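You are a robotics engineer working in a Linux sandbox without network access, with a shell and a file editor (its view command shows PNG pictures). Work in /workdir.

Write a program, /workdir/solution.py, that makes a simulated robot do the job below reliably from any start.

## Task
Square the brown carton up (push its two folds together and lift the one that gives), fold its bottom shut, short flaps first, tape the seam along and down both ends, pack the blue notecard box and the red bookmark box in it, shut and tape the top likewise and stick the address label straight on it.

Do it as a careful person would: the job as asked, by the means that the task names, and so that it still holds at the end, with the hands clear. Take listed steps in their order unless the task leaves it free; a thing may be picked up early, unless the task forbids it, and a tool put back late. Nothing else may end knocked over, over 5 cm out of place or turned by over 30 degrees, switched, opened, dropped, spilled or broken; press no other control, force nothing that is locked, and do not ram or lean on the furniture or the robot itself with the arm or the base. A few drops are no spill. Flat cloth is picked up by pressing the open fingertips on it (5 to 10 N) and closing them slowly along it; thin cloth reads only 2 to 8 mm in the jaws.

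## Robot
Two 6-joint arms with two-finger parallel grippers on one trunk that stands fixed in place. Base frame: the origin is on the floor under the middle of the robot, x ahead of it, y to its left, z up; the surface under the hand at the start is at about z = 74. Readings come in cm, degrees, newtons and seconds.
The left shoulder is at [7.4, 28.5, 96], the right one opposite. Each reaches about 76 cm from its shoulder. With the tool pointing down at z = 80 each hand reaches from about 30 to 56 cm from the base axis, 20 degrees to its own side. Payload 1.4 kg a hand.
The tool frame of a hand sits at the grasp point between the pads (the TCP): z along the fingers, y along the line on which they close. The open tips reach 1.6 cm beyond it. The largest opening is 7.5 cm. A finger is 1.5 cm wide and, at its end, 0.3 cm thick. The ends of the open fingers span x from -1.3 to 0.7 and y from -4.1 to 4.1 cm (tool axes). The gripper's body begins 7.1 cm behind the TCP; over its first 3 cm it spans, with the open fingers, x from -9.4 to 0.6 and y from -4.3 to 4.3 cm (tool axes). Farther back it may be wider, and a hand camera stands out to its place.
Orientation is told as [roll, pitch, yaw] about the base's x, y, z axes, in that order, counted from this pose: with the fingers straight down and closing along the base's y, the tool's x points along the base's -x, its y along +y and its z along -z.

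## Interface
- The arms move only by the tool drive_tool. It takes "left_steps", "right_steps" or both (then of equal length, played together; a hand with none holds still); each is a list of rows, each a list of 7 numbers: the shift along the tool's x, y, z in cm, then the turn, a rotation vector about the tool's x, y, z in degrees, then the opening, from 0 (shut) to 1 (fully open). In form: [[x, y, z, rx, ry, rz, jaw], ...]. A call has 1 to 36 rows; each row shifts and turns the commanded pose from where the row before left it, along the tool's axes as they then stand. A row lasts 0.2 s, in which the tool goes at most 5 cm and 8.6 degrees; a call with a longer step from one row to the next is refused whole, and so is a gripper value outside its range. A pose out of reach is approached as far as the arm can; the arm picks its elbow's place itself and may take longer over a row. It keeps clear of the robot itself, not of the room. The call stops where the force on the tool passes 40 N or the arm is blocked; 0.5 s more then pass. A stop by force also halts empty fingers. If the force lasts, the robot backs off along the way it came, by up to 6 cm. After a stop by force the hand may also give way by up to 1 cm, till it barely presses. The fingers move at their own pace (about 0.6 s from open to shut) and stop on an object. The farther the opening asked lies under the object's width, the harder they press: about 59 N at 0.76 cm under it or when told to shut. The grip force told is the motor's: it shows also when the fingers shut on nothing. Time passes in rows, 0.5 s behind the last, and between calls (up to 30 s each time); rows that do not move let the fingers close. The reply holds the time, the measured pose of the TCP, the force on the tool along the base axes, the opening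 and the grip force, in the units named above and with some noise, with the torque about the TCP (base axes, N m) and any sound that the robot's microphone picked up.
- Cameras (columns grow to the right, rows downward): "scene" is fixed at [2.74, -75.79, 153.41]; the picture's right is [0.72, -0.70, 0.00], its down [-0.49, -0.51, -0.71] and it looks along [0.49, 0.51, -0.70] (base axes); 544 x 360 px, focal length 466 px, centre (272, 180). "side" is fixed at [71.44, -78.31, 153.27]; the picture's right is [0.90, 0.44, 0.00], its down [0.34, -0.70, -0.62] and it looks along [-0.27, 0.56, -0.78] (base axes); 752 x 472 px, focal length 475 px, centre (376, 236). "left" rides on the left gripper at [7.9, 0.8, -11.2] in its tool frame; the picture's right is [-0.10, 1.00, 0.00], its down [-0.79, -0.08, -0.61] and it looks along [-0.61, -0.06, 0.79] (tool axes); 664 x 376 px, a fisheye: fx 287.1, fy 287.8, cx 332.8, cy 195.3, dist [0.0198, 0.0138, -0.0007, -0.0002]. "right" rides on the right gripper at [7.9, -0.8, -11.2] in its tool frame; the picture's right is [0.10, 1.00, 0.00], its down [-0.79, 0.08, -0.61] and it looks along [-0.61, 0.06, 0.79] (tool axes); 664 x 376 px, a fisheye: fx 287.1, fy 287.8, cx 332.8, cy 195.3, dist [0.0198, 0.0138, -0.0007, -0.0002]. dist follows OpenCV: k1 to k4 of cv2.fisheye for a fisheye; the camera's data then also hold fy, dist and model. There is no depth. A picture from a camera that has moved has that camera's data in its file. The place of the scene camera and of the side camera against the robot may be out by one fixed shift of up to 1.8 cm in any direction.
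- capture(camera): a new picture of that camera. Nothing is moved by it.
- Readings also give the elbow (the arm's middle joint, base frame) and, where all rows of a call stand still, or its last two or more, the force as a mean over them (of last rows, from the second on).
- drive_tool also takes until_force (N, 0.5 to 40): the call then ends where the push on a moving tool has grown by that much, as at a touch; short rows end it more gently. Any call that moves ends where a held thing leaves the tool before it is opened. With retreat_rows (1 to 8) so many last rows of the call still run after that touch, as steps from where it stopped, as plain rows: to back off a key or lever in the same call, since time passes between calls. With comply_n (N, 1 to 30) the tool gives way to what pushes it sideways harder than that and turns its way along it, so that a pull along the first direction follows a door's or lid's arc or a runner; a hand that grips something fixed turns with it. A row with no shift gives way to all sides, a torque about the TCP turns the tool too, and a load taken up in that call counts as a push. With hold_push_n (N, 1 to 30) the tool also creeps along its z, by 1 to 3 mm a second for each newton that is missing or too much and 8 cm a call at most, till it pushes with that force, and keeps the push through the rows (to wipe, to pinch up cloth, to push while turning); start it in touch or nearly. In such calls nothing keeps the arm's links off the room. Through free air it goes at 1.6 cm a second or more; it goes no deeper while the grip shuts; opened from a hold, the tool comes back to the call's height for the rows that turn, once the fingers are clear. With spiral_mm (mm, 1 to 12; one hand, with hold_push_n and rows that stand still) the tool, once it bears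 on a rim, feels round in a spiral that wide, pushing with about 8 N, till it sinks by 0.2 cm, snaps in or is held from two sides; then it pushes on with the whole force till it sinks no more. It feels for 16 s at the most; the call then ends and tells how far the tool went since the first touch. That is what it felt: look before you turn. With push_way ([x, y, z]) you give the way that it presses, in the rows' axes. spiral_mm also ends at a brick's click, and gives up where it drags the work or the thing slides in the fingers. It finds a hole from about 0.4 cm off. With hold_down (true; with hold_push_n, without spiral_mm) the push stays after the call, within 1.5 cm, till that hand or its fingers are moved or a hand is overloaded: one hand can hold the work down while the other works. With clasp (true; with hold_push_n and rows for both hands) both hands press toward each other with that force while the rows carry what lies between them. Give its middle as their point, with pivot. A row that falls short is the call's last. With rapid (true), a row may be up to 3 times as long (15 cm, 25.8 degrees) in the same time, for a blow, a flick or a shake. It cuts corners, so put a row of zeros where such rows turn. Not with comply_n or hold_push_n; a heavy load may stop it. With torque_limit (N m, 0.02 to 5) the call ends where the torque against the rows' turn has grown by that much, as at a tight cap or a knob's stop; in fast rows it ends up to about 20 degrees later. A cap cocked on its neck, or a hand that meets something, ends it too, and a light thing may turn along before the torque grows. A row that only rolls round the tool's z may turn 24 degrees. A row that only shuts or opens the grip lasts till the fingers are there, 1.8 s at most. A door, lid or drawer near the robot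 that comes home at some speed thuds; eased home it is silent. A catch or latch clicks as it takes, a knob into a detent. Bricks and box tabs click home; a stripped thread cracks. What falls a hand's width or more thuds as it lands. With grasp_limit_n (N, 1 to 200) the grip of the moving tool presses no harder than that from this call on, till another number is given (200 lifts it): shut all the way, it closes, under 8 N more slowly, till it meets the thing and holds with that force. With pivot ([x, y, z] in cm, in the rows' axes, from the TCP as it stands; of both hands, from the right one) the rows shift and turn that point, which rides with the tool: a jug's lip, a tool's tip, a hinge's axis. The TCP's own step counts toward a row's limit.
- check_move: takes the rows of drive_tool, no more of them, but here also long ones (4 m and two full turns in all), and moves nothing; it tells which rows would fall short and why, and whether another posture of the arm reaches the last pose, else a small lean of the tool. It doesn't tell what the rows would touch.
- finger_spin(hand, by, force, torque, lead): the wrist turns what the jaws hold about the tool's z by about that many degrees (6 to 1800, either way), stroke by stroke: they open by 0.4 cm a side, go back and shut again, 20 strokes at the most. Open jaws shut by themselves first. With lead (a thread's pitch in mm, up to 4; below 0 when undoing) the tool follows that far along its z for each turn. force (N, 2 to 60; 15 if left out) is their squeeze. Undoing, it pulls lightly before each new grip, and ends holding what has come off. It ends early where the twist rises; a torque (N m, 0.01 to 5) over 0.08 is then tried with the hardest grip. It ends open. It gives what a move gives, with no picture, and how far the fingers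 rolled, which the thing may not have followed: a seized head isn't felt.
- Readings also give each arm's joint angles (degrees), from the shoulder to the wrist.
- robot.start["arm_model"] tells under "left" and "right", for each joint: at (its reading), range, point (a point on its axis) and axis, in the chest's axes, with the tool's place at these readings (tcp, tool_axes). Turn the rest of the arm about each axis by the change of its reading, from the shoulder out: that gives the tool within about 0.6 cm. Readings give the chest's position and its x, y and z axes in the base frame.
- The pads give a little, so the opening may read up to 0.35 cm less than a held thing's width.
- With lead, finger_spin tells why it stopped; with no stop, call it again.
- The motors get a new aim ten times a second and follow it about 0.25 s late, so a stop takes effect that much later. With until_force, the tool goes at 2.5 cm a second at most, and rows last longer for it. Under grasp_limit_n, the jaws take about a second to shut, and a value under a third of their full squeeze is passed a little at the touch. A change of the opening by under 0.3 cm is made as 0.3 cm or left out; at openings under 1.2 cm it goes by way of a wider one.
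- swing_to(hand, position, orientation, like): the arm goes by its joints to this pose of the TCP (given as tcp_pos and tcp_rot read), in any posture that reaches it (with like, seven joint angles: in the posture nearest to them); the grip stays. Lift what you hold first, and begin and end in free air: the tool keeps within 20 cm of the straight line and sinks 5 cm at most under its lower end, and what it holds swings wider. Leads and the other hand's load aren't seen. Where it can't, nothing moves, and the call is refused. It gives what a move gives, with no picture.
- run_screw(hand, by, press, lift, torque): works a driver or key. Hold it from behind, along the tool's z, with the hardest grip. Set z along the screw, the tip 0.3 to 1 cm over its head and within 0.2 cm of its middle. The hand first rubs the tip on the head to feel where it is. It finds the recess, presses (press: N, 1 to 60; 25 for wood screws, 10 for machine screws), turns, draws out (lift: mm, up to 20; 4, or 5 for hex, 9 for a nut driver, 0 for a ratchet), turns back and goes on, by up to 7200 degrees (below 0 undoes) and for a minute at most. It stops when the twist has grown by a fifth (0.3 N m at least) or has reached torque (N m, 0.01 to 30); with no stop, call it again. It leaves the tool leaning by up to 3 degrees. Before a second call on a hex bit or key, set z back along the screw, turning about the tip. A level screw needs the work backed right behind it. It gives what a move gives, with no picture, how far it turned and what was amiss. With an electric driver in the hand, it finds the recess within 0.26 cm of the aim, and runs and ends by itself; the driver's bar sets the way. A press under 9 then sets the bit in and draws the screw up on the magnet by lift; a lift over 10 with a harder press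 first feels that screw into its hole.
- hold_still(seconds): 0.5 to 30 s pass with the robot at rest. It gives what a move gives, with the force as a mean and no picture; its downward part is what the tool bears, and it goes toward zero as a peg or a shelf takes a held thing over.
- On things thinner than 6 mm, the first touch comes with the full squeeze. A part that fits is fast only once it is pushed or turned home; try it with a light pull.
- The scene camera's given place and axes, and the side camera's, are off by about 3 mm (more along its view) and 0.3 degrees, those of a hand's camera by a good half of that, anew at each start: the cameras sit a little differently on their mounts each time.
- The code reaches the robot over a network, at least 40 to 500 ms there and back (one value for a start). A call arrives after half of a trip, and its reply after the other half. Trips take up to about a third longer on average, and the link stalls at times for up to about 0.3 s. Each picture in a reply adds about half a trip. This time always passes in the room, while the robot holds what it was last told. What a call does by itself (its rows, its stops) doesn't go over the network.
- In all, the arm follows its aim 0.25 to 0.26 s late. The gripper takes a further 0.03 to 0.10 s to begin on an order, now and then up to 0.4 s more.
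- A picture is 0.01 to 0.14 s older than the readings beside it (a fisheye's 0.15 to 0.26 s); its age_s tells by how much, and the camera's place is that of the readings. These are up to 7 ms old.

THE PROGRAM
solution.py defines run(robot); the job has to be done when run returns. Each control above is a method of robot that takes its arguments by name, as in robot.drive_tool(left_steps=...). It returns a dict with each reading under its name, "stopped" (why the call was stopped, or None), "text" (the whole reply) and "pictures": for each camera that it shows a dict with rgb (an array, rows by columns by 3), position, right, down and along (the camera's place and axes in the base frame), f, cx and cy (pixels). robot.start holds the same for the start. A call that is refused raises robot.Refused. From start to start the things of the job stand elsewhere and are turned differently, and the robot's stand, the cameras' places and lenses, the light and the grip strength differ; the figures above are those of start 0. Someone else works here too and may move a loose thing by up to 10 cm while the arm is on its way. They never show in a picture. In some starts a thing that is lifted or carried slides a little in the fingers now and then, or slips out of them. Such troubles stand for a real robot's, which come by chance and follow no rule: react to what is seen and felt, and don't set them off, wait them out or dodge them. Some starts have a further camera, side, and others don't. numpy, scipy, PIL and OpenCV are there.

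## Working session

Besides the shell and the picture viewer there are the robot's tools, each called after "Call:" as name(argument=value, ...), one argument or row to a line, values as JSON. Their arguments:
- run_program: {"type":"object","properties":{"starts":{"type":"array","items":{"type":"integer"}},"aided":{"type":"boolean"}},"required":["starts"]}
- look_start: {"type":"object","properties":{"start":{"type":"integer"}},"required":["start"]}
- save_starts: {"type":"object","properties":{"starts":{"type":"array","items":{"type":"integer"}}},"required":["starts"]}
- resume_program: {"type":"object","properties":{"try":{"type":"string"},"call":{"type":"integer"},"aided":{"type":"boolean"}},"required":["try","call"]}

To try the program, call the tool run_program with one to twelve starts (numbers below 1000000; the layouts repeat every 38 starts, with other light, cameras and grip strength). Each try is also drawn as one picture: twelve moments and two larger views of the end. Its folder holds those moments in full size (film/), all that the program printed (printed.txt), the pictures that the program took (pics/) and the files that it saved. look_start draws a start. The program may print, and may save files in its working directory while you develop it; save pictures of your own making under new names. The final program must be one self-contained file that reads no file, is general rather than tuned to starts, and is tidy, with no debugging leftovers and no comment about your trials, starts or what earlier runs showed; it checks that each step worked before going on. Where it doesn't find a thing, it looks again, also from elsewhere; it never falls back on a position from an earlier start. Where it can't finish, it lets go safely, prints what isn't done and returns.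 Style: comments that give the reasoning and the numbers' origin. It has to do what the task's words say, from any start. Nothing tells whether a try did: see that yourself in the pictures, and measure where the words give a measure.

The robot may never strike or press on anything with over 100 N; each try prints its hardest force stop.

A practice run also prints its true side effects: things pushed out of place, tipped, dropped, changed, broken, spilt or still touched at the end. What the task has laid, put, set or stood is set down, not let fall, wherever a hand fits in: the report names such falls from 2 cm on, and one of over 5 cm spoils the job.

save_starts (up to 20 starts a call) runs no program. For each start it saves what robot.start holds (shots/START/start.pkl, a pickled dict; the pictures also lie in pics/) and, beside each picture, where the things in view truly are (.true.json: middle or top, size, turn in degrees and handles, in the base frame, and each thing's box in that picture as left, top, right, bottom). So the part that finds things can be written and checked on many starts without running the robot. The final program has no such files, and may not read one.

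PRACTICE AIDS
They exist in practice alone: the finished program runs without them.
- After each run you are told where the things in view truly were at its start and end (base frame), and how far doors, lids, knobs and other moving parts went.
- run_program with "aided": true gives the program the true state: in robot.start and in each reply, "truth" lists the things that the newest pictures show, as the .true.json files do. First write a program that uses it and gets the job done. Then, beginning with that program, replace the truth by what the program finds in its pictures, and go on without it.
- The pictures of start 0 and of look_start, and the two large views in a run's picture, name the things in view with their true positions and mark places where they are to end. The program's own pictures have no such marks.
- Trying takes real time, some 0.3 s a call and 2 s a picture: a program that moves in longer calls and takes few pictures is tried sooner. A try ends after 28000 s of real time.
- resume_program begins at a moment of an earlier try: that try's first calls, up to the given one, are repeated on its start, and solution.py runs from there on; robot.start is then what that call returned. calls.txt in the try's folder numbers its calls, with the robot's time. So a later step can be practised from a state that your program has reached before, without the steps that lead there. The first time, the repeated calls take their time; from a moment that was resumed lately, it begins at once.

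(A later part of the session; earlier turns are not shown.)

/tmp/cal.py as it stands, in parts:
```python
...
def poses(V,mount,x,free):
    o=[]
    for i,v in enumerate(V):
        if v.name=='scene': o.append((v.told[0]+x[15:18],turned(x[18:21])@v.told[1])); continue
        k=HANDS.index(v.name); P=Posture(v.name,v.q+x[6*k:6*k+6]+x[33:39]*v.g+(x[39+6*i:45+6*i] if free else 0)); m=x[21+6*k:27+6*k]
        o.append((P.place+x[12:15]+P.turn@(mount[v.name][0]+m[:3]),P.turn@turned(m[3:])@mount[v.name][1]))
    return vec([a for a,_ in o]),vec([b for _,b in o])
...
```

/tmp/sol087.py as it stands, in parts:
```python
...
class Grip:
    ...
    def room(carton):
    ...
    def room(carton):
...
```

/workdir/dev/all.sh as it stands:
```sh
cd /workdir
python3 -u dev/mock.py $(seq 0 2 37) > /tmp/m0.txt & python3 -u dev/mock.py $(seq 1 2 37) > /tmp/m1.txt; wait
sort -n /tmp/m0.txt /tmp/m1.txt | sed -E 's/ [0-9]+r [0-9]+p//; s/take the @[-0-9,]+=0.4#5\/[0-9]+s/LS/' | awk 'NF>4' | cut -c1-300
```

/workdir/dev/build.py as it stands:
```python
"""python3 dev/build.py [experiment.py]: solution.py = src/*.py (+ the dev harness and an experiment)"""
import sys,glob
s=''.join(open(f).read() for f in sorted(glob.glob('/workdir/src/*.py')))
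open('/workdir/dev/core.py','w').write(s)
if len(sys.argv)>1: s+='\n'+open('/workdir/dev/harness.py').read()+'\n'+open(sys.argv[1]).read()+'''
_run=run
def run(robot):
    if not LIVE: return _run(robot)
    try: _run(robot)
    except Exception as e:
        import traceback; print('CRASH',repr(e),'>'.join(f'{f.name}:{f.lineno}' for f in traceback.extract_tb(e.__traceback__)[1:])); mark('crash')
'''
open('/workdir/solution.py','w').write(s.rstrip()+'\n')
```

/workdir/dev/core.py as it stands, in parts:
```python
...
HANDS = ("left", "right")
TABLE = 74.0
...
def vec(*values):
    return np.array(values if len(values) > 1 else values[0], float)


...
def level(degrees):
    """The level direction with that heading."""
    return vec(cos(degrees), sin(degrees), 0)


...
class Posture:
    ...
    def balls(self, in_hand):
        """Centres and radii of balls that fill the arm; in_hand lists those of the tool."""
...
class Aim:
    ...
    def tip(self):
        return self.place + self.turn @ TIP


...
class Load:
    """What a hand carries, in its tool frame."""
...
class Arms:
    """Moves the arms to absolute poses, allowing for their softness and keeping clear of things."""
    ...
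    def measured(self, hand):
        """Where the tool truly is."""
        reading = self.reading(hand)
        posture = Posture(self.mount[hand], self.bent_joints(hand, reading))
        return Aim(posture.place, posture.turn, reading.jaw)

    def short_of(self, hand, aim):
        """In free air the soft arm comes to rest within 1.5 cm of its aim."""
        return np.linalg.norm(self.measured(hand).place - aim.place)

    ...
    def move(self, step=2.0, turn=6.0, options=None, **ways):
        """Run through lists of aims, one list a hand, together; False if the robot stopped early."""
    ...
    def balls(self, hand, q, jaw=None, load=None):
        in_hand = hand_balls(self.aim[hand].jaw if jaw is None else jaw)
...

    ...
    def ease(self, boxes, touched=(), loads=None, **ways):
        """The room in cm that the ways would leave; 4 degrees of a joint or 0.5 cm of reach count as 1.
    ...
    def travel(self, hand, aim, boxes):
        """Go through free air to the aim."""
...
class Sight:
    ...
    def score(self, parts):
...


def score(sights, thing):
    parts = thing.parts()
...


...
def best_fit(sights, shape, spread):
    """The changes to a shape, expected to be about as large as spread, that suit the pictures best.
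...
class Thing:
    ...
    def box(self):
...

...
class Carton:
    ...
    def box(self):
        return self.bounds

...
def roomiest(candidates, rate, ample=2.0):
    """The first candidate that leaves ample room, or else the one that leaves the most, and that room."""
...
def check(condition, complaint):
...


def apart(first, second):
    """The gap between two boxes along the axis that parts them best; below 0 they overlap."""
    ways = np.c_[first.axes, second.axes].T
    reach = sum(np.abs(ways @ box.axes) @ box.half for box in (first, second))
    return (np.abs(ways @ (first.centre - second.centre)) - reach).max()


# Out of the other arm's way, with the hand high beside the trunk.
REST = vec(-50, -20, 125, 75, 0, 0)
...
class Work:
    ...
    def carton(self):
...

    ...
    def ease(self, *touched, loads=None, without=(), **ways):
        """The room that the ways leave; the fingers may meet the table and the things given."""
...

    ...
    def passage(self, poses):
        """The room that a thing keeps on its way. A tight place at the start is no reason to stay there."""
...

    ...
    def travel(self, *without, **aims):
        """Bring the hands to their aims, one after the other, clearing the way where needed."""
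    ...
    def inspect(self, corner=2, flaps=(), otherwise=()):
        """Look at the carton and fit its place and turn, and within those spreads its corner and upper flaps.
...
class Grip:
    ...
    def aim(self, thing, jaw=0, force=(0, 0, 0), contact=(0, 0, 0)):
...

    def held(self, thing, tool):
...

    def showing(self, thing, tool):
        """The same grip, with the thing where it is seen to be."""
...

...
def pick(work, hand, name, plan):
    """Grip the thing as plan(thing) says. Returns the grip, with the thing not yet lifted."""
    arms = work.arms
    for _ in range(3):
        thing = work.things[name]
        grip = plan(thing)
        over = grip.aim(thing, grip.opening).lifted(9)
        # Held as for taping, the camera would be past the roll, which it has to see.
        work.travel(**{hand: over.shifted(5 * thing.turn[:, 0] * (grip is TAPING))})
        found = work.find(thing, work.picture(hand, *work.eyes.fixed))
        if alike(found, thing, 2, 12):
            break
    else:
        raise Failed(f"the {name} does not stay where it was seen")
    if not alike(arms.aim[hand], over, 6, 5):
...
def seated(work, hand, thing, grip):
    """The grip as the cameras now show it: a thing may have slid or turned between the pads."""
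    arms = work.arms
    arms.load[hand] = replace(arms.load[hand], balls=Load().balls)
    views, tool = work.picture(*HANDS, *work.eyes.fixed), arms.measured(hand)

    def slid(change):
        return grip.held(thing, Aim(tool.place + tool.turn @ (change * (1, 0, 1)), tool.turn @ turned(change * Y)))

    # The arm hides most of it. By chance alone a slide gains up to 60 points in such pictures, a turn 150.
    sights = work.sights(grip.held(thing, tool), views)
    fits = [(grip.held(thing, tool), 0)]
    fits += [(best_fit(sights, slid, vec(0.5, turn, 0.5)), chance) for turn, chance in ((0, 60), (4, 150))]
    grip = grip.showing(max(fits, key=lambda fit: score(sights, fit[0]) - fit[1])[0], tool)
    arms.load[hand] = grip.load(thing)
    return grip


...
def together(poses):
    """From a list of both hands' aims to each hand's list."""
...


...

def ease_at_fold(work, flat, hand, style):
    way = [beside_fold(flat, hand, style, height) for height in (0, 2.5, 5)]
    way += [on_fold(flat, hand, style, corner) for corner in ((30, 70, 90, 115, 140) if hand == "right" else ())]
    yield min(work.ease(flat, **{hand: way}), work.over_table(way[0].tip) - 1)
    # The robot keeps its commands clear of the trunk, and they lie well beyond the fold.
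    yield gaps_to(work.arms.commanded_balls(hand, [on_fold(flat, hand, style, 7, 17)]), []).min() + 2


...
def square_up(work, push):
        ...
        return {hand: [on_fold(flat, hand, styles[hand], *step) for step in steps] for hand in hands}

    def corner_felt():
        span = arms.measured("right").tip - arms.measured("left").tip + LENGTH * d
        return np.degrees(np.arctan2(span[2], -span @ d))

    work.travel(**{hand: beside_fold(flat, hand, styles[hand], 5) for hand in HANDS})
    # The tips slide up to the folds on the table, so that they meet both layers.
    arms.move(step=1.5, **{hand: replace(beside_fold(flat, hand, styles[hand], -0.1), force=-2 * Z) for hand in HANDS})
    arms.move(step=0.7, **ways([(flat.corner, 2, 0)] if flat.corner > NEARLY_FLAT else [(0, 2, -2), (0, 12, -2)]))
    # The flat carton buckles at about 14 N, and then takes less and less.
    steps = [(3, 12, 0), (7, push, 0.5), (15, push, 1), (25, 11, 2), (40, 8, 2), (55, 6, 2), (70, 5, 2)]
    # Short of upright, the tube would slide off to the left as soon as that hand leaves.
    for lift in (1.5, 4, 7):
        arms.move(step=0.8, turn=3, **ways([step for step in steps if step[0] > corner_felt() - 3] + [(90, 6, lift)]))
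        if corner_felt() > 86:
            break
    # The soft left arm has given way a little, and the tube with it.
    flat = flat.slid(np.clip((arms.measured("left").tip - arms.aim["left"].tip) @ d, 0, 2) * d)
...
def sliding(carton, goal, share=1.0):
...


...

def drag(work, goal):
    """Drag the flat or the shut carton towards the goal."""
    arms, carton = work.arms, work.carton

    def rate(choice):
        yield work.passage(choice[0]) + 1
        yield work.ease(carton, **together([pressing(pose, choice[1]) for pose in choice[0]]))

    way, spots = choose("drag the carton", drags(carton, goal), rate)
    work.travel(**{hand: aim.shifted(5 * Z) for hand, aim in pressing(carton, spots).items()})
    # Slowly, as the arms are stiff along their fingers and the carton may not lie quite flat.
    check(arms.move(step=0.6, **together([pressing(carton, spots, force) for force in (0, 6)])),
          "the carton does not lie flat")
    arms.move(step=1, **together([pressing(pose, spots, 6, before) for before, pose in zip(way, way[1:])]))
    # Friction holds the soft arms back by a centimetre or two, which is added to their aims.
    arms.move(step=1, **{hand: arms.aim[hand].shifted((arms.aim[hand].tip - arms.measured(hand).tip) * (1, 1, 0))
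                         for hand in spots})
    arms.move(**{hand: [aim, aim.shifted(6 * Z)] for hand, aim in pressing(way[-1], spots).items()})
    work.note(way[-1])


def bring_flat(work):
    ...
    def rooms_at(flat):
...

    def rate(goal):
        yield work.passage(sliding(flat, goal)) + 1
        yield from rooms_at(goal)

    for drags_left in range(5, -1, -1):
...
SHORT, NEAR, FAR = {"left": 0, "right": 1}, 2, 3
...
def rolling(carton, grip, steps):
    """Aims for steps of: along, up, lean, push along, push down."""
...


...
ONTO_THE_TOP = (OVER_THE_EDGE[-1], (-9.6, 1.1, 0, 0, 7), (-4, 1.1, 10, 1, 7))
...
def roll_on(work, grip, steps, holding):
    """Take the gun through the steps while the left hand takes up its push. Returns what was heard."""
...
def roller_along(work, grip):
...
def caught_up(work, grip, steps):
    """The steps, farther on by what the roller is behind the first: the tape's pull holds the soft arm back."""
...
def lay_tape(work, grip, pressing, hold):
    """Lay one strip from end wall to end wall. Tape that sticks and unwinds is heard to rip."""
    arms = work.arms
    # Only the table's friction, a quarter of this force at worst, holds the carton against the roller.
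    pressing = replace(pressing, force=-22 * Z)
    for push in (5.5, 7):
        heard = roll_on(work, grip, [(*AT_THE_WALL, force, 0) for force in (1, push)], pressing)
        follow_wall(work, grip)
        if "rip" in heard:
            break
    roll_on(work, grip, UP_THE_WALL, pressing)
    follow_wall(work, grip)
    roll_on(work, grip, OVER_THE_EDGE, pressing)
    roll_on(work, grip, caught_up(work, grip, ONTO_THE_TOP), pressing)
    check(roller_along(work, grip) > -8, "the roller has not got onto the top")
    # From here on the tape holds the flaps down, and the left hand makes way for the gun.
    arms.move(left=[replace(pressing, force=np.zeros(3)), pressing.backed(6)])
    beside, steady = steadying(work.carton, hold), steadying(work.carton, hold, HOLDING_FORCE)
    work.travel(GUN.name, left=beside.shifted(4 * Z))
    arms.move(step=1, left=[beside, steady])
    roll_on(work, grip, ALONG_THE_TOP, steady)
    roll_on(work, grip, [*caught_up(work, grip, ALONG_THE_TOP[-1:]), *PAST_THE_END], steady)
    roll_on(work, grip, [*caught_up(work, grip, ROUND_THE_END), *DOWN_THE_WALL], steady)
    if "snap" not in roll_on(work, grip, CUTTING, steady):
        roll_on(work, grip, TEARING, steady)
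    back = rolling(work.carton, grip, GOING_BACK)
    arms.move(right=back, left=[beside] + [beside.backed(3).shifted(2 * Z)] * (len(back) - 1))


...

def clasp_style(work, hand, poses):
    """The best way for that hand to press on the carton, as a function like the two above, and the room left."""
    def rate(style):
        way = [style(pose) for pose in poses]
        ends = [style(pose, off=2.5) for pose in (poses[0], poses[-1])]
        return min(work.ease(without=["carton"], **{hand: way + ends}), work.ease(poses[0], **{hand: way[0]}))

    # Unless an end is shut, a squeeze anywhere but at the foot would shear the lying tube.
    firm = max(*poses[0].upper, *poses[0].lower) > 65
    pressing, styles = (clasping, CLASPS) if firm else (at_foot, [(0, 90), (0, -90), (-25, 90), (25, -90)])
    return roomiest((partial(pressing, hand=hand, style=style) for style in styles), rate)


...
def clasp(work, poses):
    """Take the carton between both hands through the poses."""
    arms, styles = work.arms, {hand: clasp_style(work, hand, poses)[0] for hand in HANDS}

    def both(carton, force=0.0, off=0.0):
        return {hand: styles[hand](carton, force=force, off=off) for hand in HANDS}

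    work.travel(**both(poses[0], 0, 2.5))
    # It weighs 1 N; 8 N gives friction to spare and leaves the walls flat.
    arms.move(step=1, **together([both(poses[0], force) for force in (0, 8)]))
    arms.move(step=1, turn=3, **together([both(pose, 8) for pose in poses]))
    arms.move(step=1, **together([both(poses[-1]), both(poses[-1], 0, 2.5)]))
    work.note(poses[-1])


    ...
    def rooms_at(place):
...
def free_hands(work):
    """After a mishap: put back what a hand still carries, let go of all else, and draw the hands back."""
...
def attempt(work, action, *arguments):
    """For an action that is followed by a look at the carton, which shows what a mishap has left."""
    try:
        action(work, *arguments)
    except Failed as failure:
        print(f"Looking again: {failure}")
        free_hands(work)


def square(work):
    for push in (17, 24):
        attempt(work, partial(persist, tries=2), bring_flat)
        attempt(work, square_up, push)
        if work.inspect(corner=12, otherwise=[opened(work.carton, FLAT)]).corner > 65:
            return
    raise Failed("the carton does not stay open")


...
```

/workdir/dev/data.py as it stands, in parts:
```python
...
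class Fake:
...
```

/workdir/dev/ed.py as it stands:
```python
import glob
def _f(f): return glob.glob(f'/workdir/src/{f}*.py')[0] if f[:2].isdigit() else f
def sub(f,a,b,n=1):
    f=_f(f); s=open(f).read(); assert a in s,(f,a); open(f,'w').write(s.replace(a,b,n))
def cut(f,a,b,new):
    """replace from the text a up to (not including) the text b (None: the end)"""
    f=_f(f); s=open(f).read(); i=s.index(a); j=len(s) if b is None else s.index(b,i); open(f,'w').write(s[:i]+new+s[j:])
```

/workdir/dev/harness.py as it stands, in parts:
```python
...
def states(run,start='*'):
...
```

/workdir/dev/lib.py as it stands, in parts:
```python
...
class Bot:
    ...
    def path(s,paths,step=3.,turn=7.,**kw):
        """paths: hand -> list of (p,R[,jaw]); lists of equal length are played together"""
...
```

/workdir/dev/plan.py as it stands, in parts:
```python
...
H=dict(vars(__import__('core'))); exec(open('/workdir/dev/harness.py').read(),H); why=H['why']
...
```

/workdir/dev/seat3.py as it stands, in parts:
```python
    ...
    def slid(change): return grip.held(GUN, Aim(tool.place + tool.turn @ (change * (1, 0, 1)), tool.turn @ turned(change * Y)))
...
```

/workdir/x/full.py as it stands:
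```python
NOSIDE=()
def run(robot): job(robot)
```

View /workdir/v/a.png

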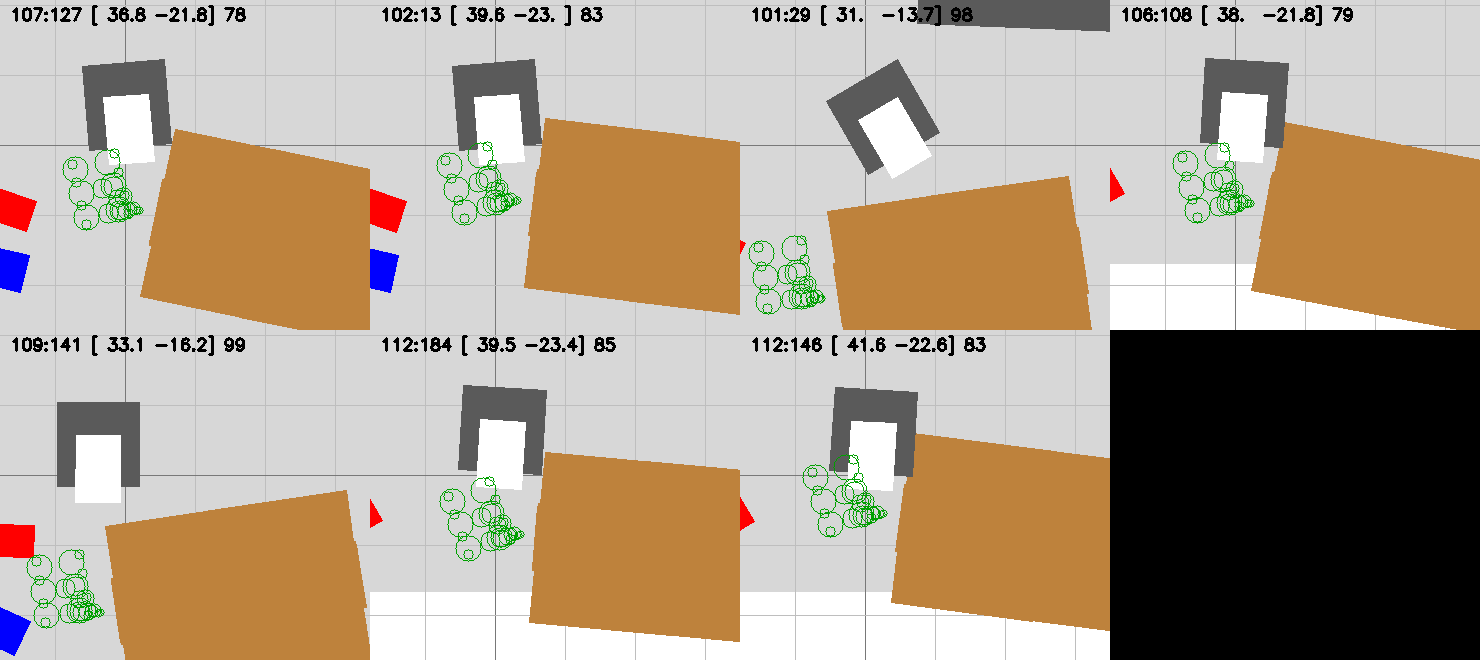

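```bash
cd /workdir && cp -r src /tmp/src_ctx25_begin && cat > /tmp/e.py <<'E'
from ed import *
sub('40','''def apart(first, second):
    """The gap between two boxes along the axis that parts them best; below 0 they overlap."""
    ways = np.c_[first.axes, second.axes].T
    reach = sum(np.abs(ways @ box.axes) @ box.half for box in (first, second))
    return (np.abs(ways @ (first.centre - second.centre)) - reach).max()
''','''def apart(first, second):
    """The gap between two boxes along the axis that parts them best; below 0 they overlap."""
    ways = np.c_[first.axes, second.axes].T
    reach = sum(np.abs(ways @ box.axes) @ box.half for box in (first, second))
    gaps = np.abs(ways @ (first.centre - second.centre)) - reach
    # However thin a thing is, it does not get under another one that stands on the table.
    return gaps[(gaps > 0) | (np.abs(ways[:, 2]) < 0.99)].max()
''')
sub('60','''def ease_at_fold(work, flat, hand, style):''','''# The slanting backs of the fingers, which stand out by 1.5 cm from their balls.
FINGER_BACKS = Load(balls=vec((-4.4, 0, -3, 1), (-6.6, 0, -5.3, 1.1)))


def ease_at_fold(work, flat, hand, style):''')
sub('60',"min(work.ease(flat, **{hand: way}), work","min(work.ease(flat, loads={hand: FINGER_BACKS}, **{hand: way}), work")
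sub('60','''force=-2 * Z) for hand in HANDS})
''','''force=-2 * Z) for hand in HANDS})
    check(all(arms.measured(hand).tip[2] < TABLE + 1.5 for hand in HANDS), "a hand does not get down to its fold")
''')
sub('60','''    def rate(goal):
        yield work.passage(sliding(flat, goal)) + 1
        yield from rooms_at(goal)
''','''    def first_stop(goal):
        """The goal, or a place to its right from which the carton slides lengthwise past the feeder; and the room."""
        stops = (goal.slid(-short * level(goal.yaw)) for short in (0, 4, 8, 12))
        return roomiest(stops, lambda stop: work.passage(sliding(flat, stop) + sliding(stop, goal)), ample=2.5)

    def rate(goal):
        yield from rooms_at(goal)
        yield first_stop(goal)[1] + 0.5
''')
sub('60',"        drag(work, goal)","        drag(work, first_stop(goal)[0])")
sub('50','''    # The arm hides most of it. By chance alone a slide gains up to 60 points in such pictures, a turn 150.
    sights = work.sights(grip.held(thing, tool), views)
    fits = [(grip.held(thing, tool), 0)]
    fits += [(best_fit(sights, slid, vec(0.5, turn, 0.5)), chance) for turn, chance in ((0, 60), (4, 150))]
    grip = grip.showing(max(fits, key=lambda fit: score(sights, fit[0]) - fit[1])[0], tool)
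''','''    # The arm hides most of it. By chance alone a slide gains up to 60 points a cm in such pictures, a turn 150.
    fits = [(unmoved := grip.held(thing, tool), 0)]
    sights = work.sights(unmoved, views)
    for turn, chance in ((0, 60), (4, 150)):
        fit = best_fit(sights, slid, vec(0.5, turn, 0.5))
        fits.append((fit, chance * max(1, np.linalg.norm(fit.place - unmoved.place))))
    grip = grip.showing(max(fits, key=lambda fit: score(sights, fit[0]) - fit[1])[0], tool)
''')
sub('70','''    roll_on(work, grip, caught_up(work, grip, ONTO_THE_TOP), pressing)
    check(roller_along(work, grip) > -8, "the roller has not got onto the top")
''','''    for step in caught_up(work, grip, ONTO_THE_TOP):
        roll_on(work, grip, [step], pressing)
        # A roller that is still beside the wall sinks as it is pressed down, and stays behind as it is pushed on.
        check(arms.short_of("right", *rolling(work.carton, grip, [step])) < 3, "the roller has not got onto the top")
''')
sub('75','''def clasp_style(work, hand, poses):''','''def standoff(carton):
    """How far from the walls the hands come and go: a finger over the top has to clear flaps that stand ajar."""
    return 4.5 if 20 < carton.upper[NEAR] < 80 else 2.5


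def clasp_style(work, hand, poses):''')
sub('75',"style(pose, off=2.5)","style(pose, off=standoff(pose))")
sub('75',"work.travel(**both(poses[0], 0, 2.5))","work.travel(**both(poses[0], 0, standoff(poses[0])))")
sub('75',"together([both(poses[-1]), both(poses[-1], 0, 2.5)])","together([both(poses[-1], 0, off) for off in (0, standoff(poses[-1]))])")
sub('90','''    arms = work.arms
    for hand in HANDS:
        now, (thing''','''    arms = work.arms
    # Both stop pushing at once, or else the one would shove what the other has let go of.
    arms.move(**{hand: replace(arms.measured(hand), jaw=None) for hand in HANDS})
    for hand in HANDS:
        now, (thing''')
sub('90','''        attempt(work, partial(persist, tries=2), bring_flat)
''','''        if not attempt(work, partial(persist, tries=2), bring_flat):
            work.inspect()
''')
sub('90','''        action(work, *arguments)
    except Failed as failure:
        print(f"Looking again: {failure}")
        free_hands(work)
''','''        action(work, *arguments)
        return True
    except Failed as failure:
        print(f"Looking again: {failure}")
        free_hands(work)
        return False
''')
E
PYTHONPATH=dev python3 /tmp/e.py && python3 dev/build.py x/full.py && (python3 dev/mock.py 32 -v | tail -5 | cut -c1-900 & python3 dev/mock.py 13 -v | tail -5| cut -c1-900; wait)
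```

```text
== 15 stick_label: call 352 t=352 cpu=20
== 16 press_label: call 368 t=368 cpu=20
== 17 return_gun: call 378 t=378 cpu=20
== 18 check_label: call 381 t=381 cpu=21
13 ok 381c 3786r 132p 20s make_hand@42,19,-18=3.2#3/0s make_hand@33,19,-13=2.3#1/0s bring_fla@35,-36,80=2.1#5/2s close the@42,-18,130=2.0#8/0s tip the c@42,-18,105=2.0#4/0s pack the @37,-4,100=2.3#8/0s close the@44,-14,135=1.7#8/5s
== 15 stick_label: call 345 t=345 cpu=20
== 16 press_label: call 361 t=361 cpu=20
== 17 return_gun: call 371 t=371 cpu=21
== 18 check_label: call 374 t=374 cpu=21
32 ok 374c 3659r 129p 20s make_hand@42,31,-77=2.2#0/0s bring_fla@39,-18,100=1.4#4/1s bring_fla@39,-18,100=1.4#4/1s close the@45,-18,127=1.3#8/3s tip the c@42,-18,105=2.1#0/0s pack the @38,-4,91=1.4#0/0s close the@45,-20,127=1.3#8/4s
```

```bash
cd /workdir && cat > /tmp/a.py <<'E'
import sys; sys.path.insert(0,'/workdir/dev')
from plan import *
import re
# how far the right hand is from its aim while the gun goes onto the top, in good tries
out=[]
for d in sorted(glob.glob('/workdir/runs/10[1-9]_start*'))+['/workdir/runs/112_start146']:
    run,start=map(int,re.findall(r'(\d+)_start(\d+)',d)[0])
    if not os.path.exists(d+'/states.pkl'): continue
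    S=H['states'](run,start)
    for n in sorted(S):
        if n<200 or not (2<S[n][1].get('right_grip_width',0)<2.6): continue
        _,r,T,off,stt=S[n]; D=H['thaw'](stt); aim=D[1]['aim']
        if abs(aim['right'].force[2]+7)<0.01 and aim['left'].force[2]<-21:
            A=Arms(Fake(0)); A.__dict__.update(D[1]); A.reply=r; m=A.measured('right'); a=aim['right']
            e=m.place+m.turn@a.contact-a.place-a.turn@a.contact; dd=level(D[0]['things']['carton'].yaw)
            out.append((run,start,n,np.hypot(*a.force[:2]),A.short_of('right',a),e@dd,e[2]))
a=np.array(out); print(len(a))
for k in (0,1):
    b=a[np.round(a[:,3])==k]; print(k,len(b)); print(b[np.argsort(-b[:,4])[:6]]); print(np.percentile(b[:,4:],[1,5,50,95,99],axis=0))
E
python3 /tmp/a.py
```

```text
220
0 110
[[112.   146.   435.     0.     4.14  -1.99  -3.71]
 [106.   108.   302.     0.     1.63   0.66  -1.39]
 [106.   108.   547.     0.     1.26   0.43  -1.1 ]
 [104.   108.   549.     0.     1.18   0.6   -1.02]
 [107.   123.   271.     0.     0.68   0.41  -0.54]
 [102.    13.   406.     0.     0.68  -0.03  -0.32]]
[[ 0.13 -0.39 -1.36]
 [ 0.2  -0.08 -0.54]
 [ 0.38  0.26 -0.15]
 [ 0.67  0.57  0.19]
 [ 1.59  0.68  0.33]]
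1 110
[[112.   146.   436.     1.     5.26  -5.78  -3.15]
 [106.   108.   303.     1.     1.62   1.57  -1.46]
 [106.   108.   548.     1.     1.25   1.18  -1.14]
 [104.   108.   550.     1.     1.18   1.16  -1.06]
 [106.   101.   283.     1.     0.78   1.27  -0.52]
 [102.    25.   492.     1.     0.69   0.81  -0.57]]
[[ 0.1  -0.39 -1.43]
 [ 0.16 -0.02 -0.57]
 [ 0.37  0.52 -0.19]
 [ 0.67  1.02  0.14]
 [ 1.59  1.26  0.32]]
```

```bash
cd /workdir && PYTHONPATH=dev python3 -c "
from ed import *
sub('70','[step])) < 3,','[step])) < 2.5,')" && python3 dev/build.py x/full.py && sed -i 's/python3 -u dev\/mock.py $(seq 0 2 37)/python3 -u dev\/mock.py $(seq 0 2 37)/' dev/all.sh && cp /tmp/all.txt /tmp/all_old.txt; timeout 570 bash dev/all.sh > /tmp/all.txt; cat /tmp/all.txt
```

```text
0 ok 400c 24s close the@42,-16,124=1.5#8/4s
3 ok 373c 28s close the@43,-22,127=2.0#8/12s
10 ok 381c 19s > #17 carry blue by travel -0.1 lb47-label@0:-0.1 lb47-red boo@6:1.4
12 ok 378c 49s close the@47,-16,130=1.3#8/11s tape the @46,-14,130=1.6#3/13s close the@47,-8,135=2.1#8/12s
16 ok 381c 25s close the@43,-22,127=2.0#8/10s
18 ok 378c 17s > #17 carry blue by travel 0.2 lb46-label f@9:0.2 lb46-label@7:0.7
21 ok 381c 46s close the@47,-16,130=1.3#8/10s tape the @46,-14,130=1.6#3/13s close the@47,-8,135=2.1#8/11s
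22 ok 373c 14s > #27 carry blue by travel -0.7 lb47-label@8:-0.7 lb47-label f@10:0.8
24 ok 393c 46s close the@47,-16,130=1.3#8/11s tape the @46,-14,130=1.6#3/12s close the@47,-15,130=2.0#8/12s
25 ok 389c 45s close the@47,-16,130=1.3#8/10s tape the @46,-14,130=1.6#3/11s close the@47,-20,124=1.5#8/10s > #27 carry blue by travel -0.2 lb44-label@5:-0.2 lb44-label f@7:-0.1
27 ok 384c 25s close the@44,-21,130=1.9#8/9s
28 ok 381c 22s > #17 carry blue by travel -0.1 lb47-label@5:-0.1 lb47-label f@7:0.6
29 ok 400c 27s drag the =0.9/0s square th=0.8/0s raise the@38,-22,97=0.6#2/1s
31 ok 390c 50s close the@47,-16,130=1.3#8/10s tape the @46,-14,130=1.6#3/13s close the@47,-8,135=2.1#8/12s
32 ok 374c 22s bring_fla@39,-18,100=1.4#4/1s bring_fla@39,-18,100=1.4#4/1s close the@45,-18,127=1.3#8/4s pack the @38,-4,91=1.4#0/0s close the@45,-20,127=1.3#8/5s
35 ok 377c 18s > #17 carry blue by travel -0.2 lb47-label@6:-0.2 lb46-red boo@7:1.4
```

```bash
cd /workdir && grep -c "first_stop" solution.py
```

```text
3
```

Call:
run_program(
  starts=[184,222,165,203,190,181],
  aided=true,
)

```text
start 184: the program ran to its end; ended at 554 s after 302 calls; force stops 0; side effects: order carton left bottom is still touched; order carton back bottom is still touched; order carton right bottom is still touched; picture: runs/113_start184/film.png
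truly, at the start (base frame, cm): brown carton middle [45.9, -22.7, 74.2], turned -74.0 degrees; blue notecard box middle [42.7, 4.0, 75.6], turned -77.0 degrees; brown carton inside top [41.9, -23.9, 81.6], turned -74.0 degrees; red bookmark box middle [47.7, 20.8, 75.3], turned -60.0 degrees; address label middle [53.1, -1.1, 81.5], turned -94.0 degrees; brown carton left bottom flap middle [37.2, -21.8, 74.8], turned to 0.0 degrees (shut 90.0, open 0.0); brown carton front bottom flap middle [37.7, -25.0, 74.2], turned to 0.0 degrees (shut 90.0, open 0.0); brown carton left wall middle [45.1, -19.6, 74.8], turned to 2.0 degrees (shut 90.0, open 0.0); brown carton back bottom flap middle [41.6, -39.0, 75.1], turned to 0.0 degrees (shut 90.0, open 0.0); brown carton right bottom flap middle [42.9, -42.0, 74.4], turned to -0.0 degrees (shut 90.0, open 0.0); brown carton back wall middle [49.8, -36.7, 75.1], turned to 178.0 degrees (shut 90.0, open 0.0); brown carton left top flap middle [52.9, -17.4, 74.8], turned to 0.0 degrees (shut 90.0, open 0.0); brown carton front top flap middle [54.1, -20.5, 74.2], turned to 0.0 degrees (shut 90.0, open 0.0); brown carton right wall middle [50.7, -39.9, 74.4], turned to 2.0 degrees (shut 90.0, open 0.0); brown carton back top flap middle [58.0, -34.4, 75.1], turned to 0.0 degrees (shut 90.0, open 0.0); teal stream sample card middle [55.1, 63.2, 75.7], turned -89.0 degrees
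truly, at the end (base frame, cm): brown carton middle [30.6, -5.8, 73.5], turned -90.0 degrees; blue notecard box middle [42.5, 30.6, 75.6], turned -77.0 degrees; brown carton inside top [24.8, -5.8, 79.7], turned -90.0 degrees; red bookmark box middle [47.7, 20.8, 75.3], turned -60.0 degrees; address label middle [53.1, -1.1, 81.5], turned -94.0 degrees; brown carton right bottom flap middle [21.0, -19.0, 78.3], turned to 0.0 degrees (shut 90.0, open 0.0); brown carton right wall middle [28.9, -19.0, 80.2], turned to 69.4 degrees (shut 90.0, open 0.0); brown carton back bottom flap middle [19.0, -10.9, 85.9], turned to -12.1 degrees (shut 90.0, open 0.0); brown carton back wall middle [27.3, -10.9, 87.0], turned to 110.6 degrees (shut 90.0, open 0.0); brown carton right top flap middle [36.9, -19.0, 82.0], turned to -0.0 degrees (shut 90.0, open 0.0); brown carton back top flap middle [35.6, -10.9, 89.0], turned to -0.5 degrees (shut 90.0, open 0.0); brown carton left bottom flap middle [21.1, 2.4, 78.5], turned to -0.8 degrees (shut 90.0, open 0.0); brown carton front bottom flap middle [22.3, -5.8, 71.5], turned to 0.7 degrees (shut 90.0, open 0.0); brown carton left wall middle [29.0, 2.3, 80.3], turned to 69.4 degrees (shut 90.0, open 0.0); red tape gun middle [48.6, -58.0, 76.9], turned 29.0 degrees
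truly, parts that move: brown carton left bottom flap turns from 90 (shut) to 0 (open) degrees: 0 at the start, -1.2 to 0 on the way, -0.8 at the end; brown carton front bottom flap turns from 90 (shut) to 0 (open) degrees: 0 at the start, 0 to 0.7 on the way, 0.7 at the end; brown carton left wall turns from 90 (shut) to 0 (open) degrees: 2 at the start, 2 to 102.6 on the way, 69.4 at the end; brown carton back bottom flap turns from 90 (shut) to 0 (open) degrees: 0 at the start, -30.3 to 0 on the way, -12.1 at the end; brown carton right bottom flap turns from 90 (shut) to 0 (open) degrees: -0 at the start, -0 to -0 on the way, 0 at the end; brown carton back wall turns from 90 (shut) to 0 (open) degrees: 178 at the start, 77.4 to 178 on the way, 110.6 at the end; brown carton left top flap turns from 90 (shut) to 0 (open) degrees: 0 at the start, -0.4 to 3.7 on the way, 1.3 at the end; brown carton front top flap turns from 90 (shut) to 0 (open) degrees: 0 at the start, 0 to 1.4 on the way, 1 at the end

start 222: the program ran to its end; ended at 1306 s after 653 calls; force stops 0; side effects: none; picture: runs/113_start222/film.png
truly, at the start (base frame, cm): brown carton middle [45.9, -22.7, 74.2], turned -74.0 degrees; blue notecard box middle [42.7, 4.0, 75.6], turned -77.0 degrees; brown carton inside top [41.9, -23.9, 81.6], turned -74.0 degrees; red bookmark box middle [47.7, 20.8, 75.3], turned -60.0 degrees; address label middle [53.1, -1.1, 81.5], turned -94.0 degrees; brown carton left bottom flap middle [37.2, -21.8, 74.8], turned to 0.0 degrees (shut 90.0, open 0.0); brown carton front bottom flap middle [37.7, -25.0, 74.2], turned to 0.0 degrees (shut 90.0, open 0.0); brown carton left wall middle [45.1, -19.6, 74.8], turned to 2.0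 degrees (shut 90.0, open 0.0); brown carton left top flap middle [52.9, -17.4, 74.8], turned to 0.0 degrees (shut 90.0, open 0.0); brown carton back bottom flap middle [41.6, -39.0, 75.1], turned to 0.0 degrees (shut 90.0, open 0.0); brown carton front top flap middle [54.1, -20.5, 74.2], turned to 0.0 degrees (shut 90.0, open 0.0); brown carton back wall middle [49.8, -36.7, 75.1], turned to 178.0 degrees (shut 90.0, open 0.0); brown carton back top flap middle [58.0, -34.4, 75.1], turned to 0.0 degrees (shut 90.0, open 0.0); label feeder middle [56.6, -1.3, 77.7], turned -94.0 degrees
truly, at the end (base frame, cm): brown carton middle [50.7, -14.6, 79.0], turned -52.0 degrees; address label middle [42.0, -21.6, 84.0], turned -141.0 degrees; brown carton back wall middle [39.2, -24.1, 79.0], turned to 91.5 degrees (shut 90.0, open 0.0); brown carton back top flap middle [42.1, -21.8, 83.8], turned to 90.3 degrees (shut 90.0, open 0.0); brown carton left top flap middle [40.7, -13.8, 83.4], turned to 89.9 degrees (shut 90.0, open 0.0); brown carton right top flap middle [49.2, -24.9, 83.4], turned to 89.9 degrees (shut 90.0, open 0.0); brown carton left wall middle [38.3, -11.0, 79.0], turned to 88.5 degrees (shut 90.0, open 0.0); brown carton front top flap middle [47.7, -16.9, 83.8], turned to 90.3 degrees (shut 90.0, open 0.0); brown carton right wall middle [51.5, -27.8, 79.0], turned to 88.5 degrees (shut 90.0, open 0.0)
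truly, parts that move: brown carton left bottom flap turns from 90 (shut) to 0 (open) degrees: 0 at the start, -29 to 142.6 on the way, 89.7 at the end; brown carton front bottom flap turns from 90 (shut) to 0 (open) degrees: 0 at the start, -0.7 to 90.3 on the way, 90 at the end; brown carton left wall turns from 90 (shut) to 0 (open) degrees: 2 at the start, 2 to 99.8 on the way, 88.5 at the end; brown carton left top flap turns from 90 (shut) to 0 (open) degrees: 0 at the start, -27.9 to 142.4 on the way, 89.9 at the end; brown carton back bottom flap turns from 90 (shut) to 0 (open) degrees: 0 at the start, -28.6 to 90.3 on the way, 90 at the end; brown carton front top flap turns from 90 (shut) to 0 (open) degrees: 0 at the start, -13.5 to 90.4 on the way, 90.3 at the end; brown carton back wall turns from 90 (shut) to 0 (open) degrees: 178 at the start, 80.2 to 178 on the way, 91.5 at the end; brown carton back top flap turns from 90 (shut) to 0 (open) degrees: 0 at the start, -0.5 to 90.3 on the way, 90.3 at the end

start 165: the program ran to its end; ended at 1352 s after 683 calls; force stops 0; side effects: none; picture: runs/113_start165/film.png
truly, at the start (base frame, cm): brown carton middle [49.6, -25.5, 74.2], turned -103.0 degrees; blue notecard box middle [39.2, -6.0, 75.6], turned 32.0 degrees; brown carton inside top [45.5, -24.5, 81.6], turned -103.0 degrees; red bookmark box middle [41.3, 10.0, 75.3], turned -18.0 degrees; address label middle [51.9, -1.0, 81.5], turned -85.0 degrees; brown carton left bottom flap middle [42.4, -20.5, 74.8], turned to 0.0 degrees (shut 90.0, open 0.0); brown carton front bottom flap middle [41.3, -23.5, 74.2], turned to 0.0 degrees (shut 90.0, open 0.0); brown carton back bottom flap middle [38.0, -37.6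, 75.1], turned to 0.0 degrees (shut 90.0, open 0.0); brown carton left wall middle [50.4, -22.3, 74.8], turned to 2.0 degrees (shut 90.0, open 0.0); brown carton right bottom flap middle [37.6, -40.9, 74.4], turned to -0.0 degrees (shut 90.0, open 0.0); brown carton back wall middle [46.3, -39.6, 75.1], turned to 178.0 degrees (shut 90.0, open 0.0); teal stream sample card middle [45.1, 58.2, 75.7], turned -89.0 degrees; brown carton right wall middle [45.5, -42.8, 74.4], turned to 2.0 degrees (shut 90.0, open 0.0); brown carton left top flap middle [58.3, -24.2, 74.8], turned to 0.0 degrees (shut 90.0, open 0.0); brown carton front top flap middle [57.9, -27.4, 74.2], turned to 0.0 degrees (shut 90.0, open 0.0); brown carton back top flap middle [54.6, -41.5, 75.1], turned to 0.0 degrees (shut 90.0, open 0.0)
truly, at the end (base frame, cm): brown carton middle [48.1, -8.3, 79.0], turned -41.0 degrees; address label middle [40.7, -16.6, 84.0], turned -131.0 degrees; brown carton back wall middle [38.5, -19.7, 79.0], turned to 91.3 degrees (shut 90.0, open 0.0); brown carton back top flap middle [40.9, -17.0, 83.8], turned to 90.2 degrees (shut 90.0, open 0.0); brown carton left top flap middle [38.1, -9.4, 83.4], turned to 89.9 degrees (shut 90.0, open 0.0); brown carton back bottom flap middle [40.9, -17.0, 74.2], turned to 90.0 degrees (shut 90.0, open 0.0); teal stream sample card middle [45.1, 58.2, 75.7], turned -89.0 degrees; brown carton right top flap middle [48.5, -18.7, 83.4], turned to 89.9 degrees (shut 90.0, open 0.0); brown carton left wall middle [35.2, -7.0, 79.0], turned to 88.7 degrees (shut 90.0, open 0.0); red tape gun middle [44.4, -62.5, 76.9], turned 9.0 degrees; brown carton front top flap middle [45.6, -11.1, 83.8], turned to 90.2 degrees (shut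 90.0, open 0.0); brown carton right wall middle [51.3, -21.1, 79.0], turned to 88.7 degrees (shut 90.0, open 0.0); pink blossom sample card middle [45.1, 66.0, 75.7], turned -90.0 degrees
truly, parts that move: brown carton left bottom flap turns from 90 (shut) to 0 (open) degrees: 0 at the start, -18.4 to 141.8 on the way, 89.7 at the end; brown carton front bottom flap turns from 90 (shut) to 0 (open) degrees: 0 at the start, -0.7 to 90.3 on the way, 90 at the end; brown carton back bottom flap turns from 90 (shut) to 0 (open) degrees: 0 at the start, -28.2 to 90.3 on the way, 90 at the end; brown carton left wall turns from 90 (shut) to 0 (open) degrees: 2 at the start, 2 to 97.5 on the way, 88.7 at the end; brown carton right bottom flap turns from 90 (shut) to 0 (open) degrees: -0 at the start, -0.8 to 146.1 on the way, 89.7 at the end; brown carton back wall turns from 90 (shut) to 0 (open) degrees: 178 at the start, 82.5 to 178 on the way, 91.3 at the end; brown carton right wall turns from 90 (shut) to 0 (open) degrees: 2 at the start, 2 to 97.5 on the way, 88.7 at the end; brown carton left top flap turns from 90 (shut) to 0 (open) degrees: 0 at the start, -18.6 to 137.9 on the way, 89.9 at the end

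start 203: the program ran to its end; ended at 1375 s after 662 calls; force stops 0; side effects: none; picture: runs/113_start203/film.png
truly, at the start (base frame, cm): brown carton middle [49.6, -25.5, 74.2], turned -103.0 degrees; blue notecard box middle [39.2, -6.0, 75.6], turned 32.0 degrees; brown carton inside top [45.5, -24.5, 81.6], turned -103.0 degrees; red bookmark box middle [41.3, 10.0, 75.3], turned -18.0 degrees; address label middle [51.9, -1.0, 81.5], turned -85.0 degrees; brown carton back bottom flap middle [38.0, -37.6, 75.1], turned to 0.0 degrees (shut 90.0, open 0.0); brown carton right bottom flap middle [37.6, -40.9, 74.4], turned to -0.0 degrees (shut 90.0, open 0.0); brown carton back wall middle [46.3, -39.6, 75.1], turned to 178.0 degrees (shut 90.0, open 0.0); brown carton front bottom flap middle [41.3, -23.5, 74.2], turned to 0.0 degrees (shut 90.0, open 0.0); brown carton left bottom flap middle [42.4, -20.5, 74.8], turned to 0.0 degrees (shut 90.0, open 0.0); brown carton left wall middle [50.4, -22.3, 74.8], turned to 2.0 degrees (shut 90.0, open 0.0); brown carton back top flap middle [54.6, -41.5, 75.1], turned to 0.0 degrees (shut 90.0, open 0.0); teal stream sample card middle [45.1, 58.2, 75.7], turned -89.0 degrees; brown carton front top flap middle [57.9, -27.4, 74.2], turned to 0.0 degrees (shut 90.0, open 0.0); brown carton left top flap middle [58.3, -24.2, 74.8], turned to 0.0 degrees (shut 90.0, open 0.0); pink blossom sample card middle [45.1, 66.0, 75.7], turned -90.0 degrees
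truly, at the end (base frame, cm): brown carton middle [47.4, -8.6, 79.0], turned -42.0 degrees; address label middle [39.2, -16.5, 84.0], turned -133.0 degrees; brown carton back wall middle [37.6, -19.8, 79.0], turned to 91.4 degrees (shut 90.0, open 0.0); brown carton back top flap middle [40.1, -17.1, 83.8], turned to 90.2 degrees (shut 90.0, open 0.0); brown carton left top flap middle [37.4, -9.4, 83.4], turned to 89.9 degrees (shut 90.0, open 0.0); brown carton back bottom flap middle [40.1, -17.1, 74.2], turned to 90.0 degrees (shut 90.0, open 0.0); brown carton right top flap middle [47.6, -19.0, 83.4], turned to 89.9 degrees (shut 90.0, open 0.0); teal stream sample card middle [45.1, 58.2, 75.7], turned -89.0 degrees; brown carton left wall middle [34.6, -7.0, 79.0], turned to 88.6 degrees (shut 90.0, open 0.0); brown carton front top flap middle [44.9, -11.3, 83.8], turned to 90.2 degrees (shut 90.0, open 0.0); red tape gun middle [44.5, -62.8, 76.9], turned 10.0 degrees; brown carton right wall middle [50.4, -21.4, 79.0], turned to 88.6 degrees (shut 90.0, open 0.0)
truly, parts that move: brown carton back bottom flap turns from 90 (shut) to 0 (open) degrees: 0 at the start, -31.3 to 90.3 on the way, 90 at the end; brown carton right bottom flap turns from 90 (shut) to 0 (open) degrees: -0 at the start, -0.7 to 146 on the way, 89.7 at the end; brown carton back wall turns from 90 (shut) to 0 (open) degrees: 178 at the start, 79.8 to 178 on the way, 91.4 at the end; brown carton front bottom flap turns from 90 (shut) to 0 (open) degrees: 0 at the start, -0.5 to 90.3 on the way, 90 at the end; brown carton left bottom flap turns from 90 (shut) to 0 (open) degrees: 0 at the start, -17.9 to 142.7 on the way, 89.7 at the end; brown carton left wall turns from 90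 (shut) to 0 (open) degrees: 2 at the start, 2 to 100.2 on the way, 88.6 at the end; brown carton back top flap turns from 90 (shut) to 0 (open) degrees: 0 at the start, -0.2 to 90.3 on the way, 90.2 at the end; brown carton front top flap turns from 90 (shut) to 0 (open) degrees: 0 at the start, -15 to 90.3 on the way, 90.2 at the end

start 190: the program ran to its end; ended at 1610 s after 760 calls; force stops 0; side effects: none; picture: runs/113_start190/film.png
truly, at the start (base frame, cm): brown carton middle [43.9, -27.5, 74.2], turned -121.0 degrees; blue notecard box middle [33.1, -6.1, 75.6], turned -93.0 degrees; brown carton inside top [40.3, -25.3, 81.6], turned -121.0 degrees; red bookmark box middle [37.6, 1.2, 75.3], turned -94.0 degrees; address label middle [51.3, -4.9, 81.5], turned -54.0 degrees; brown carton front bottom flap middle [36.6, -23.1, 74.2], turned to 0.0 degrees (shut 90.0, open 0.0); brown carton back bottom flap middle [29.1, -35.5, 75.1], turned to 0.0 degrees (shut 90.0, open 0.0); brown carton left bottom flap middle [38.6, -20.5, 74.8], turned to 0.0 degrees (shut 90.0, open 0.0); brown carton right bottom flap middle [27.7, -38.4, 74.4], turned to -0.0 degrees (shut 90.0, open 0.0); brown carton back wall middle [36.4, -39.9, 75.1], turned to 178.0 degrees (shut 90.0, open 0.0); brown carton left wall middle [45.6, -24.7, 74.8], turned to 2.0 degrees (shut 90.0, open 0.0); brown carton right wall middle [34.7, -42.7, 74.4], turned to 2.0 degrees (shut 90.0, open 0.0); brown carton front top flap middle [51.2, -31.9, 74.2], turned to 0.0 degrees (shut 90.0, open 0.0); brown carton back top flap middle [43.7, -44.3, 75.1], turned to 0.0 degrees (shut 90.0, open 0.0); brown carton left top flap middle [52.5, -28.9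, 74.8], turned to 0.0 degrees (shut 90.0, open 0.0); brown carton right top flap middle [41.6, -46.9, 74.4], turned to -0.0 degrees (shut 90.0, open 0.0)
truly, at the end (base frame, cm): brown carton middle [47.6, -22.7, 79.0], turned -63.0 degrees; address label middle [38.2, -27.6, 84.0], turned -152.0 degrees; brown carton back wall middle [34.5, -29.8, 79.0], turned to 91.6 degrees (shut 90.0, open 0.0); brown carton back top flap middle [37.8, -28.1, 83.8], turned to 90.3 degrees (shut 90.0, open 0.0); brown carton right top flap middle [44.2, -32.5, 83.4], turned to 90.0 degrees (shut 90.0, open 0.0); brown carton left top flap middle [38.0, -20.0, 83.4], turned to 90.0 degrees (shut 90.0, open 0.0); brown carton right wall middle [45.9, -35.7, 79.0], turned to 88.4 degrees (shut 90.0, open 0.0); brown carton front top flap middle [44.3, -24.4, 83.8], turned to 90.2 degrees (shut 90.0, open 0.0); brown carton left wall middle [36.2, -16.7, 79.0], turned to 88.4 degrees (shut 90.0, open 0.0); red tape gun middle [44.6, -62.7, 76.9], turned 9.0 degrees
truly, parts that move: brown carton front bottom flap turns from 90 (shut) to 0 (open) degrees: 0 at the start, -1 to 90.3 on the way, 90 at the end; brown carton back bottom flap turns from 90 (shut) to 0 (open) degrees: 0 at the start, -24.9 to 90.3 on the way, 90 at the end; brown carton left bottom flap turns from 90 (shut) to 0 (open) degrees: 0 at the start, -18.2 to 141.7 on the way, 89.7 at the end; brown carton right bottom flap turns from 90 (shut) to 0 (open) degrees: -0 at the start, -0.6 to 142 on the way, 89.7 at the end; brown carton back wall turns from 90 (shut) to 0 (open) degrees: 178 at the start, 80.6 to 178 on the way, 91.6 at the end; brown carton left wall turns from 90 (shut) to 0 (open) degrees: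 2 at the start, 2 to 99.4 on the way, 88.4 at the end; brown carton right wall turns from 90 (shut) to 0 (open) degrees: 2 at the start, 2 to 99.4 on the way, 88.4 at the end; brown carton front top flap turns from 90 (shut) to 0 (open) degrees: 0 at the start, -15.1 to 90.3 on the way, 90.2 at the end

start 181: the program ran to its end; ended at 1497 s after 752 calls; force stops 0; side effects: none; picture: runs/113_start181/film.png
truly, at the start (base frame, cm): brown carton middle [34.0, -19.5, 74.2], turned -90.0 degrees; blue notecard box middle [28.1, 1.2, 75.6], turned -135.0 degrees; brown carton inside top [29.8, -19.6, 81.6], turned -90.0 degrees; red bookmark box middle [32.0, 21.6, 75.3], turned -118.0 degrees; address label middle [51.2, -4.7, 81.5], turned -60.0 degrees; brown carton back bottom flap middle [25.6, -34.1, 75.1], turned to 0.0 degrees (shut 90.0, open 0.0); brown carton back wall middle [34.1, -34.0, 75.1], turned to 178.0 degrees (shut 90.0, open 0.0); brown carton front bottom flap middle [25.5, -19.6, 74.2], turned to 0.0 degrees (shut 90.0, open 0.0); brown carton left bottom flap middle [25.9, -16.3, 74.8], turned to 0.0 degrees (shut 90.0, open 0.0); brown carton left wall middle [34.0, -16.3, 74.8], turned to 2.0 degrees (shut 90.0, open 0.0); brown carton right bottom flap middle [26.0, -37.3, 74.4], turned to -0.0 degrees (shut 90.0, open 0.0); brown carton right wall middle [34.1, -37.3, 74.4], turned to 2.0 degrees (shut 90.0, open 0.0); brown carton back top flap middle [42.6, -33.9, 75.1], turned to 0.0 degrees (shut 90.0, open 0.0); brown carton front top flap middle [42.5, -19.5, 74.2], turned to 0.0 degrees (shut 90.0, open 0.0); brown carton left top flap middle [42.1, -16.2, 74.8], turned to 0.0 degrees (shut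 90.0, open 0.0); brown carton right top flap middle [42.2, -37.2, 74.4], turned to -0.0 degrees (shut 90.0, open 0.0)
truly, at the end (base frame, cm): brown carton middle [48.9, -19.9, 79.0], turned -62.0 degrees; address label middle [39.2, -25.1, 84.0], turned -152.0 degrees; brown carton back wall middle [35.9, -27.1, 79.0], turned to 91.6 degrees (shut 90.0, open 0.0); brown carton back top flap middle [39.2, -25.4, 83.8], turned to 90.2 degrees (shut 90.0, open 0.0); brown carton right top flap middle [45.6, -29.7, 83.4], turned to 89.9 degrees (shut 90.0, open 0.0); brown carton left top flap middle [39.2, -17.3, 83.4], turned to 89.9 degrees (shut 90.0, open 0.0); red tape gun middle [39.3, -57.7, 76.9], turned 9.0 degrees; brown carton right wall middle [47.4, -32.9, 79.0], turned to 88.4 degrees (shut 90.0, open 0.0); brown carton front top flap middle [45.6, -21.6, 83.8], turned to 90.2 degrees (shut 90.0, open 0.0); brown carton left wall middle [37.4, -14.1, 79.0], turned to 88.4 degrees (shut 90.0, open 0.0); teal stream sample card middle [40.1, 63.2, 75.7], turned -89.0 degrees; pink blossom sample card middle [40.1, 71.0, 75.7], turned -90.0 degrees
truly, parts that move: brown carton back bottom flap turns from 90 (shut) to 0 (open) degrees: 0 at the start, -29.8 to 90.3 on the way, 90 at the end; brown carton back wall turns from 90 (shut) to 0 (open) degrees: 178 at the start, 80.6 to 178 on the way, 91.6 at the end; brown carton front bottom flap turns from 90 (shut) to 0 (open) degrees: 0 at the start, -0.6 to 90.3 on the way, 90 at the end; brown carton left bottom flap turns from 90 (shut) to 0 (open) degrees: 0 at the start, -18 to 141.7 on the way, 89.7 at the end; brown carton left wall turns from 90 (shut) to 0 (open) degrees: 2 at the start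, 2 to 99.4 on the way, 88.4 at the end; brown carton right bottom flap turns from 90 (shut) to 0 (open) degrees: -0 at the start, -1.7 to 139.8 on the way, 89.7 at the end; brown carton right wall turns from 90 (shut) to 0 (open) degrees: 2 at the start, 2 to 99.4 on the way, 88.4 at the end; brown carton back top flap turns from 90 (shut) to 0 (open) degrees: 0 at the start, -0.4 to 90.3 on the way, 90.2 at the end
```

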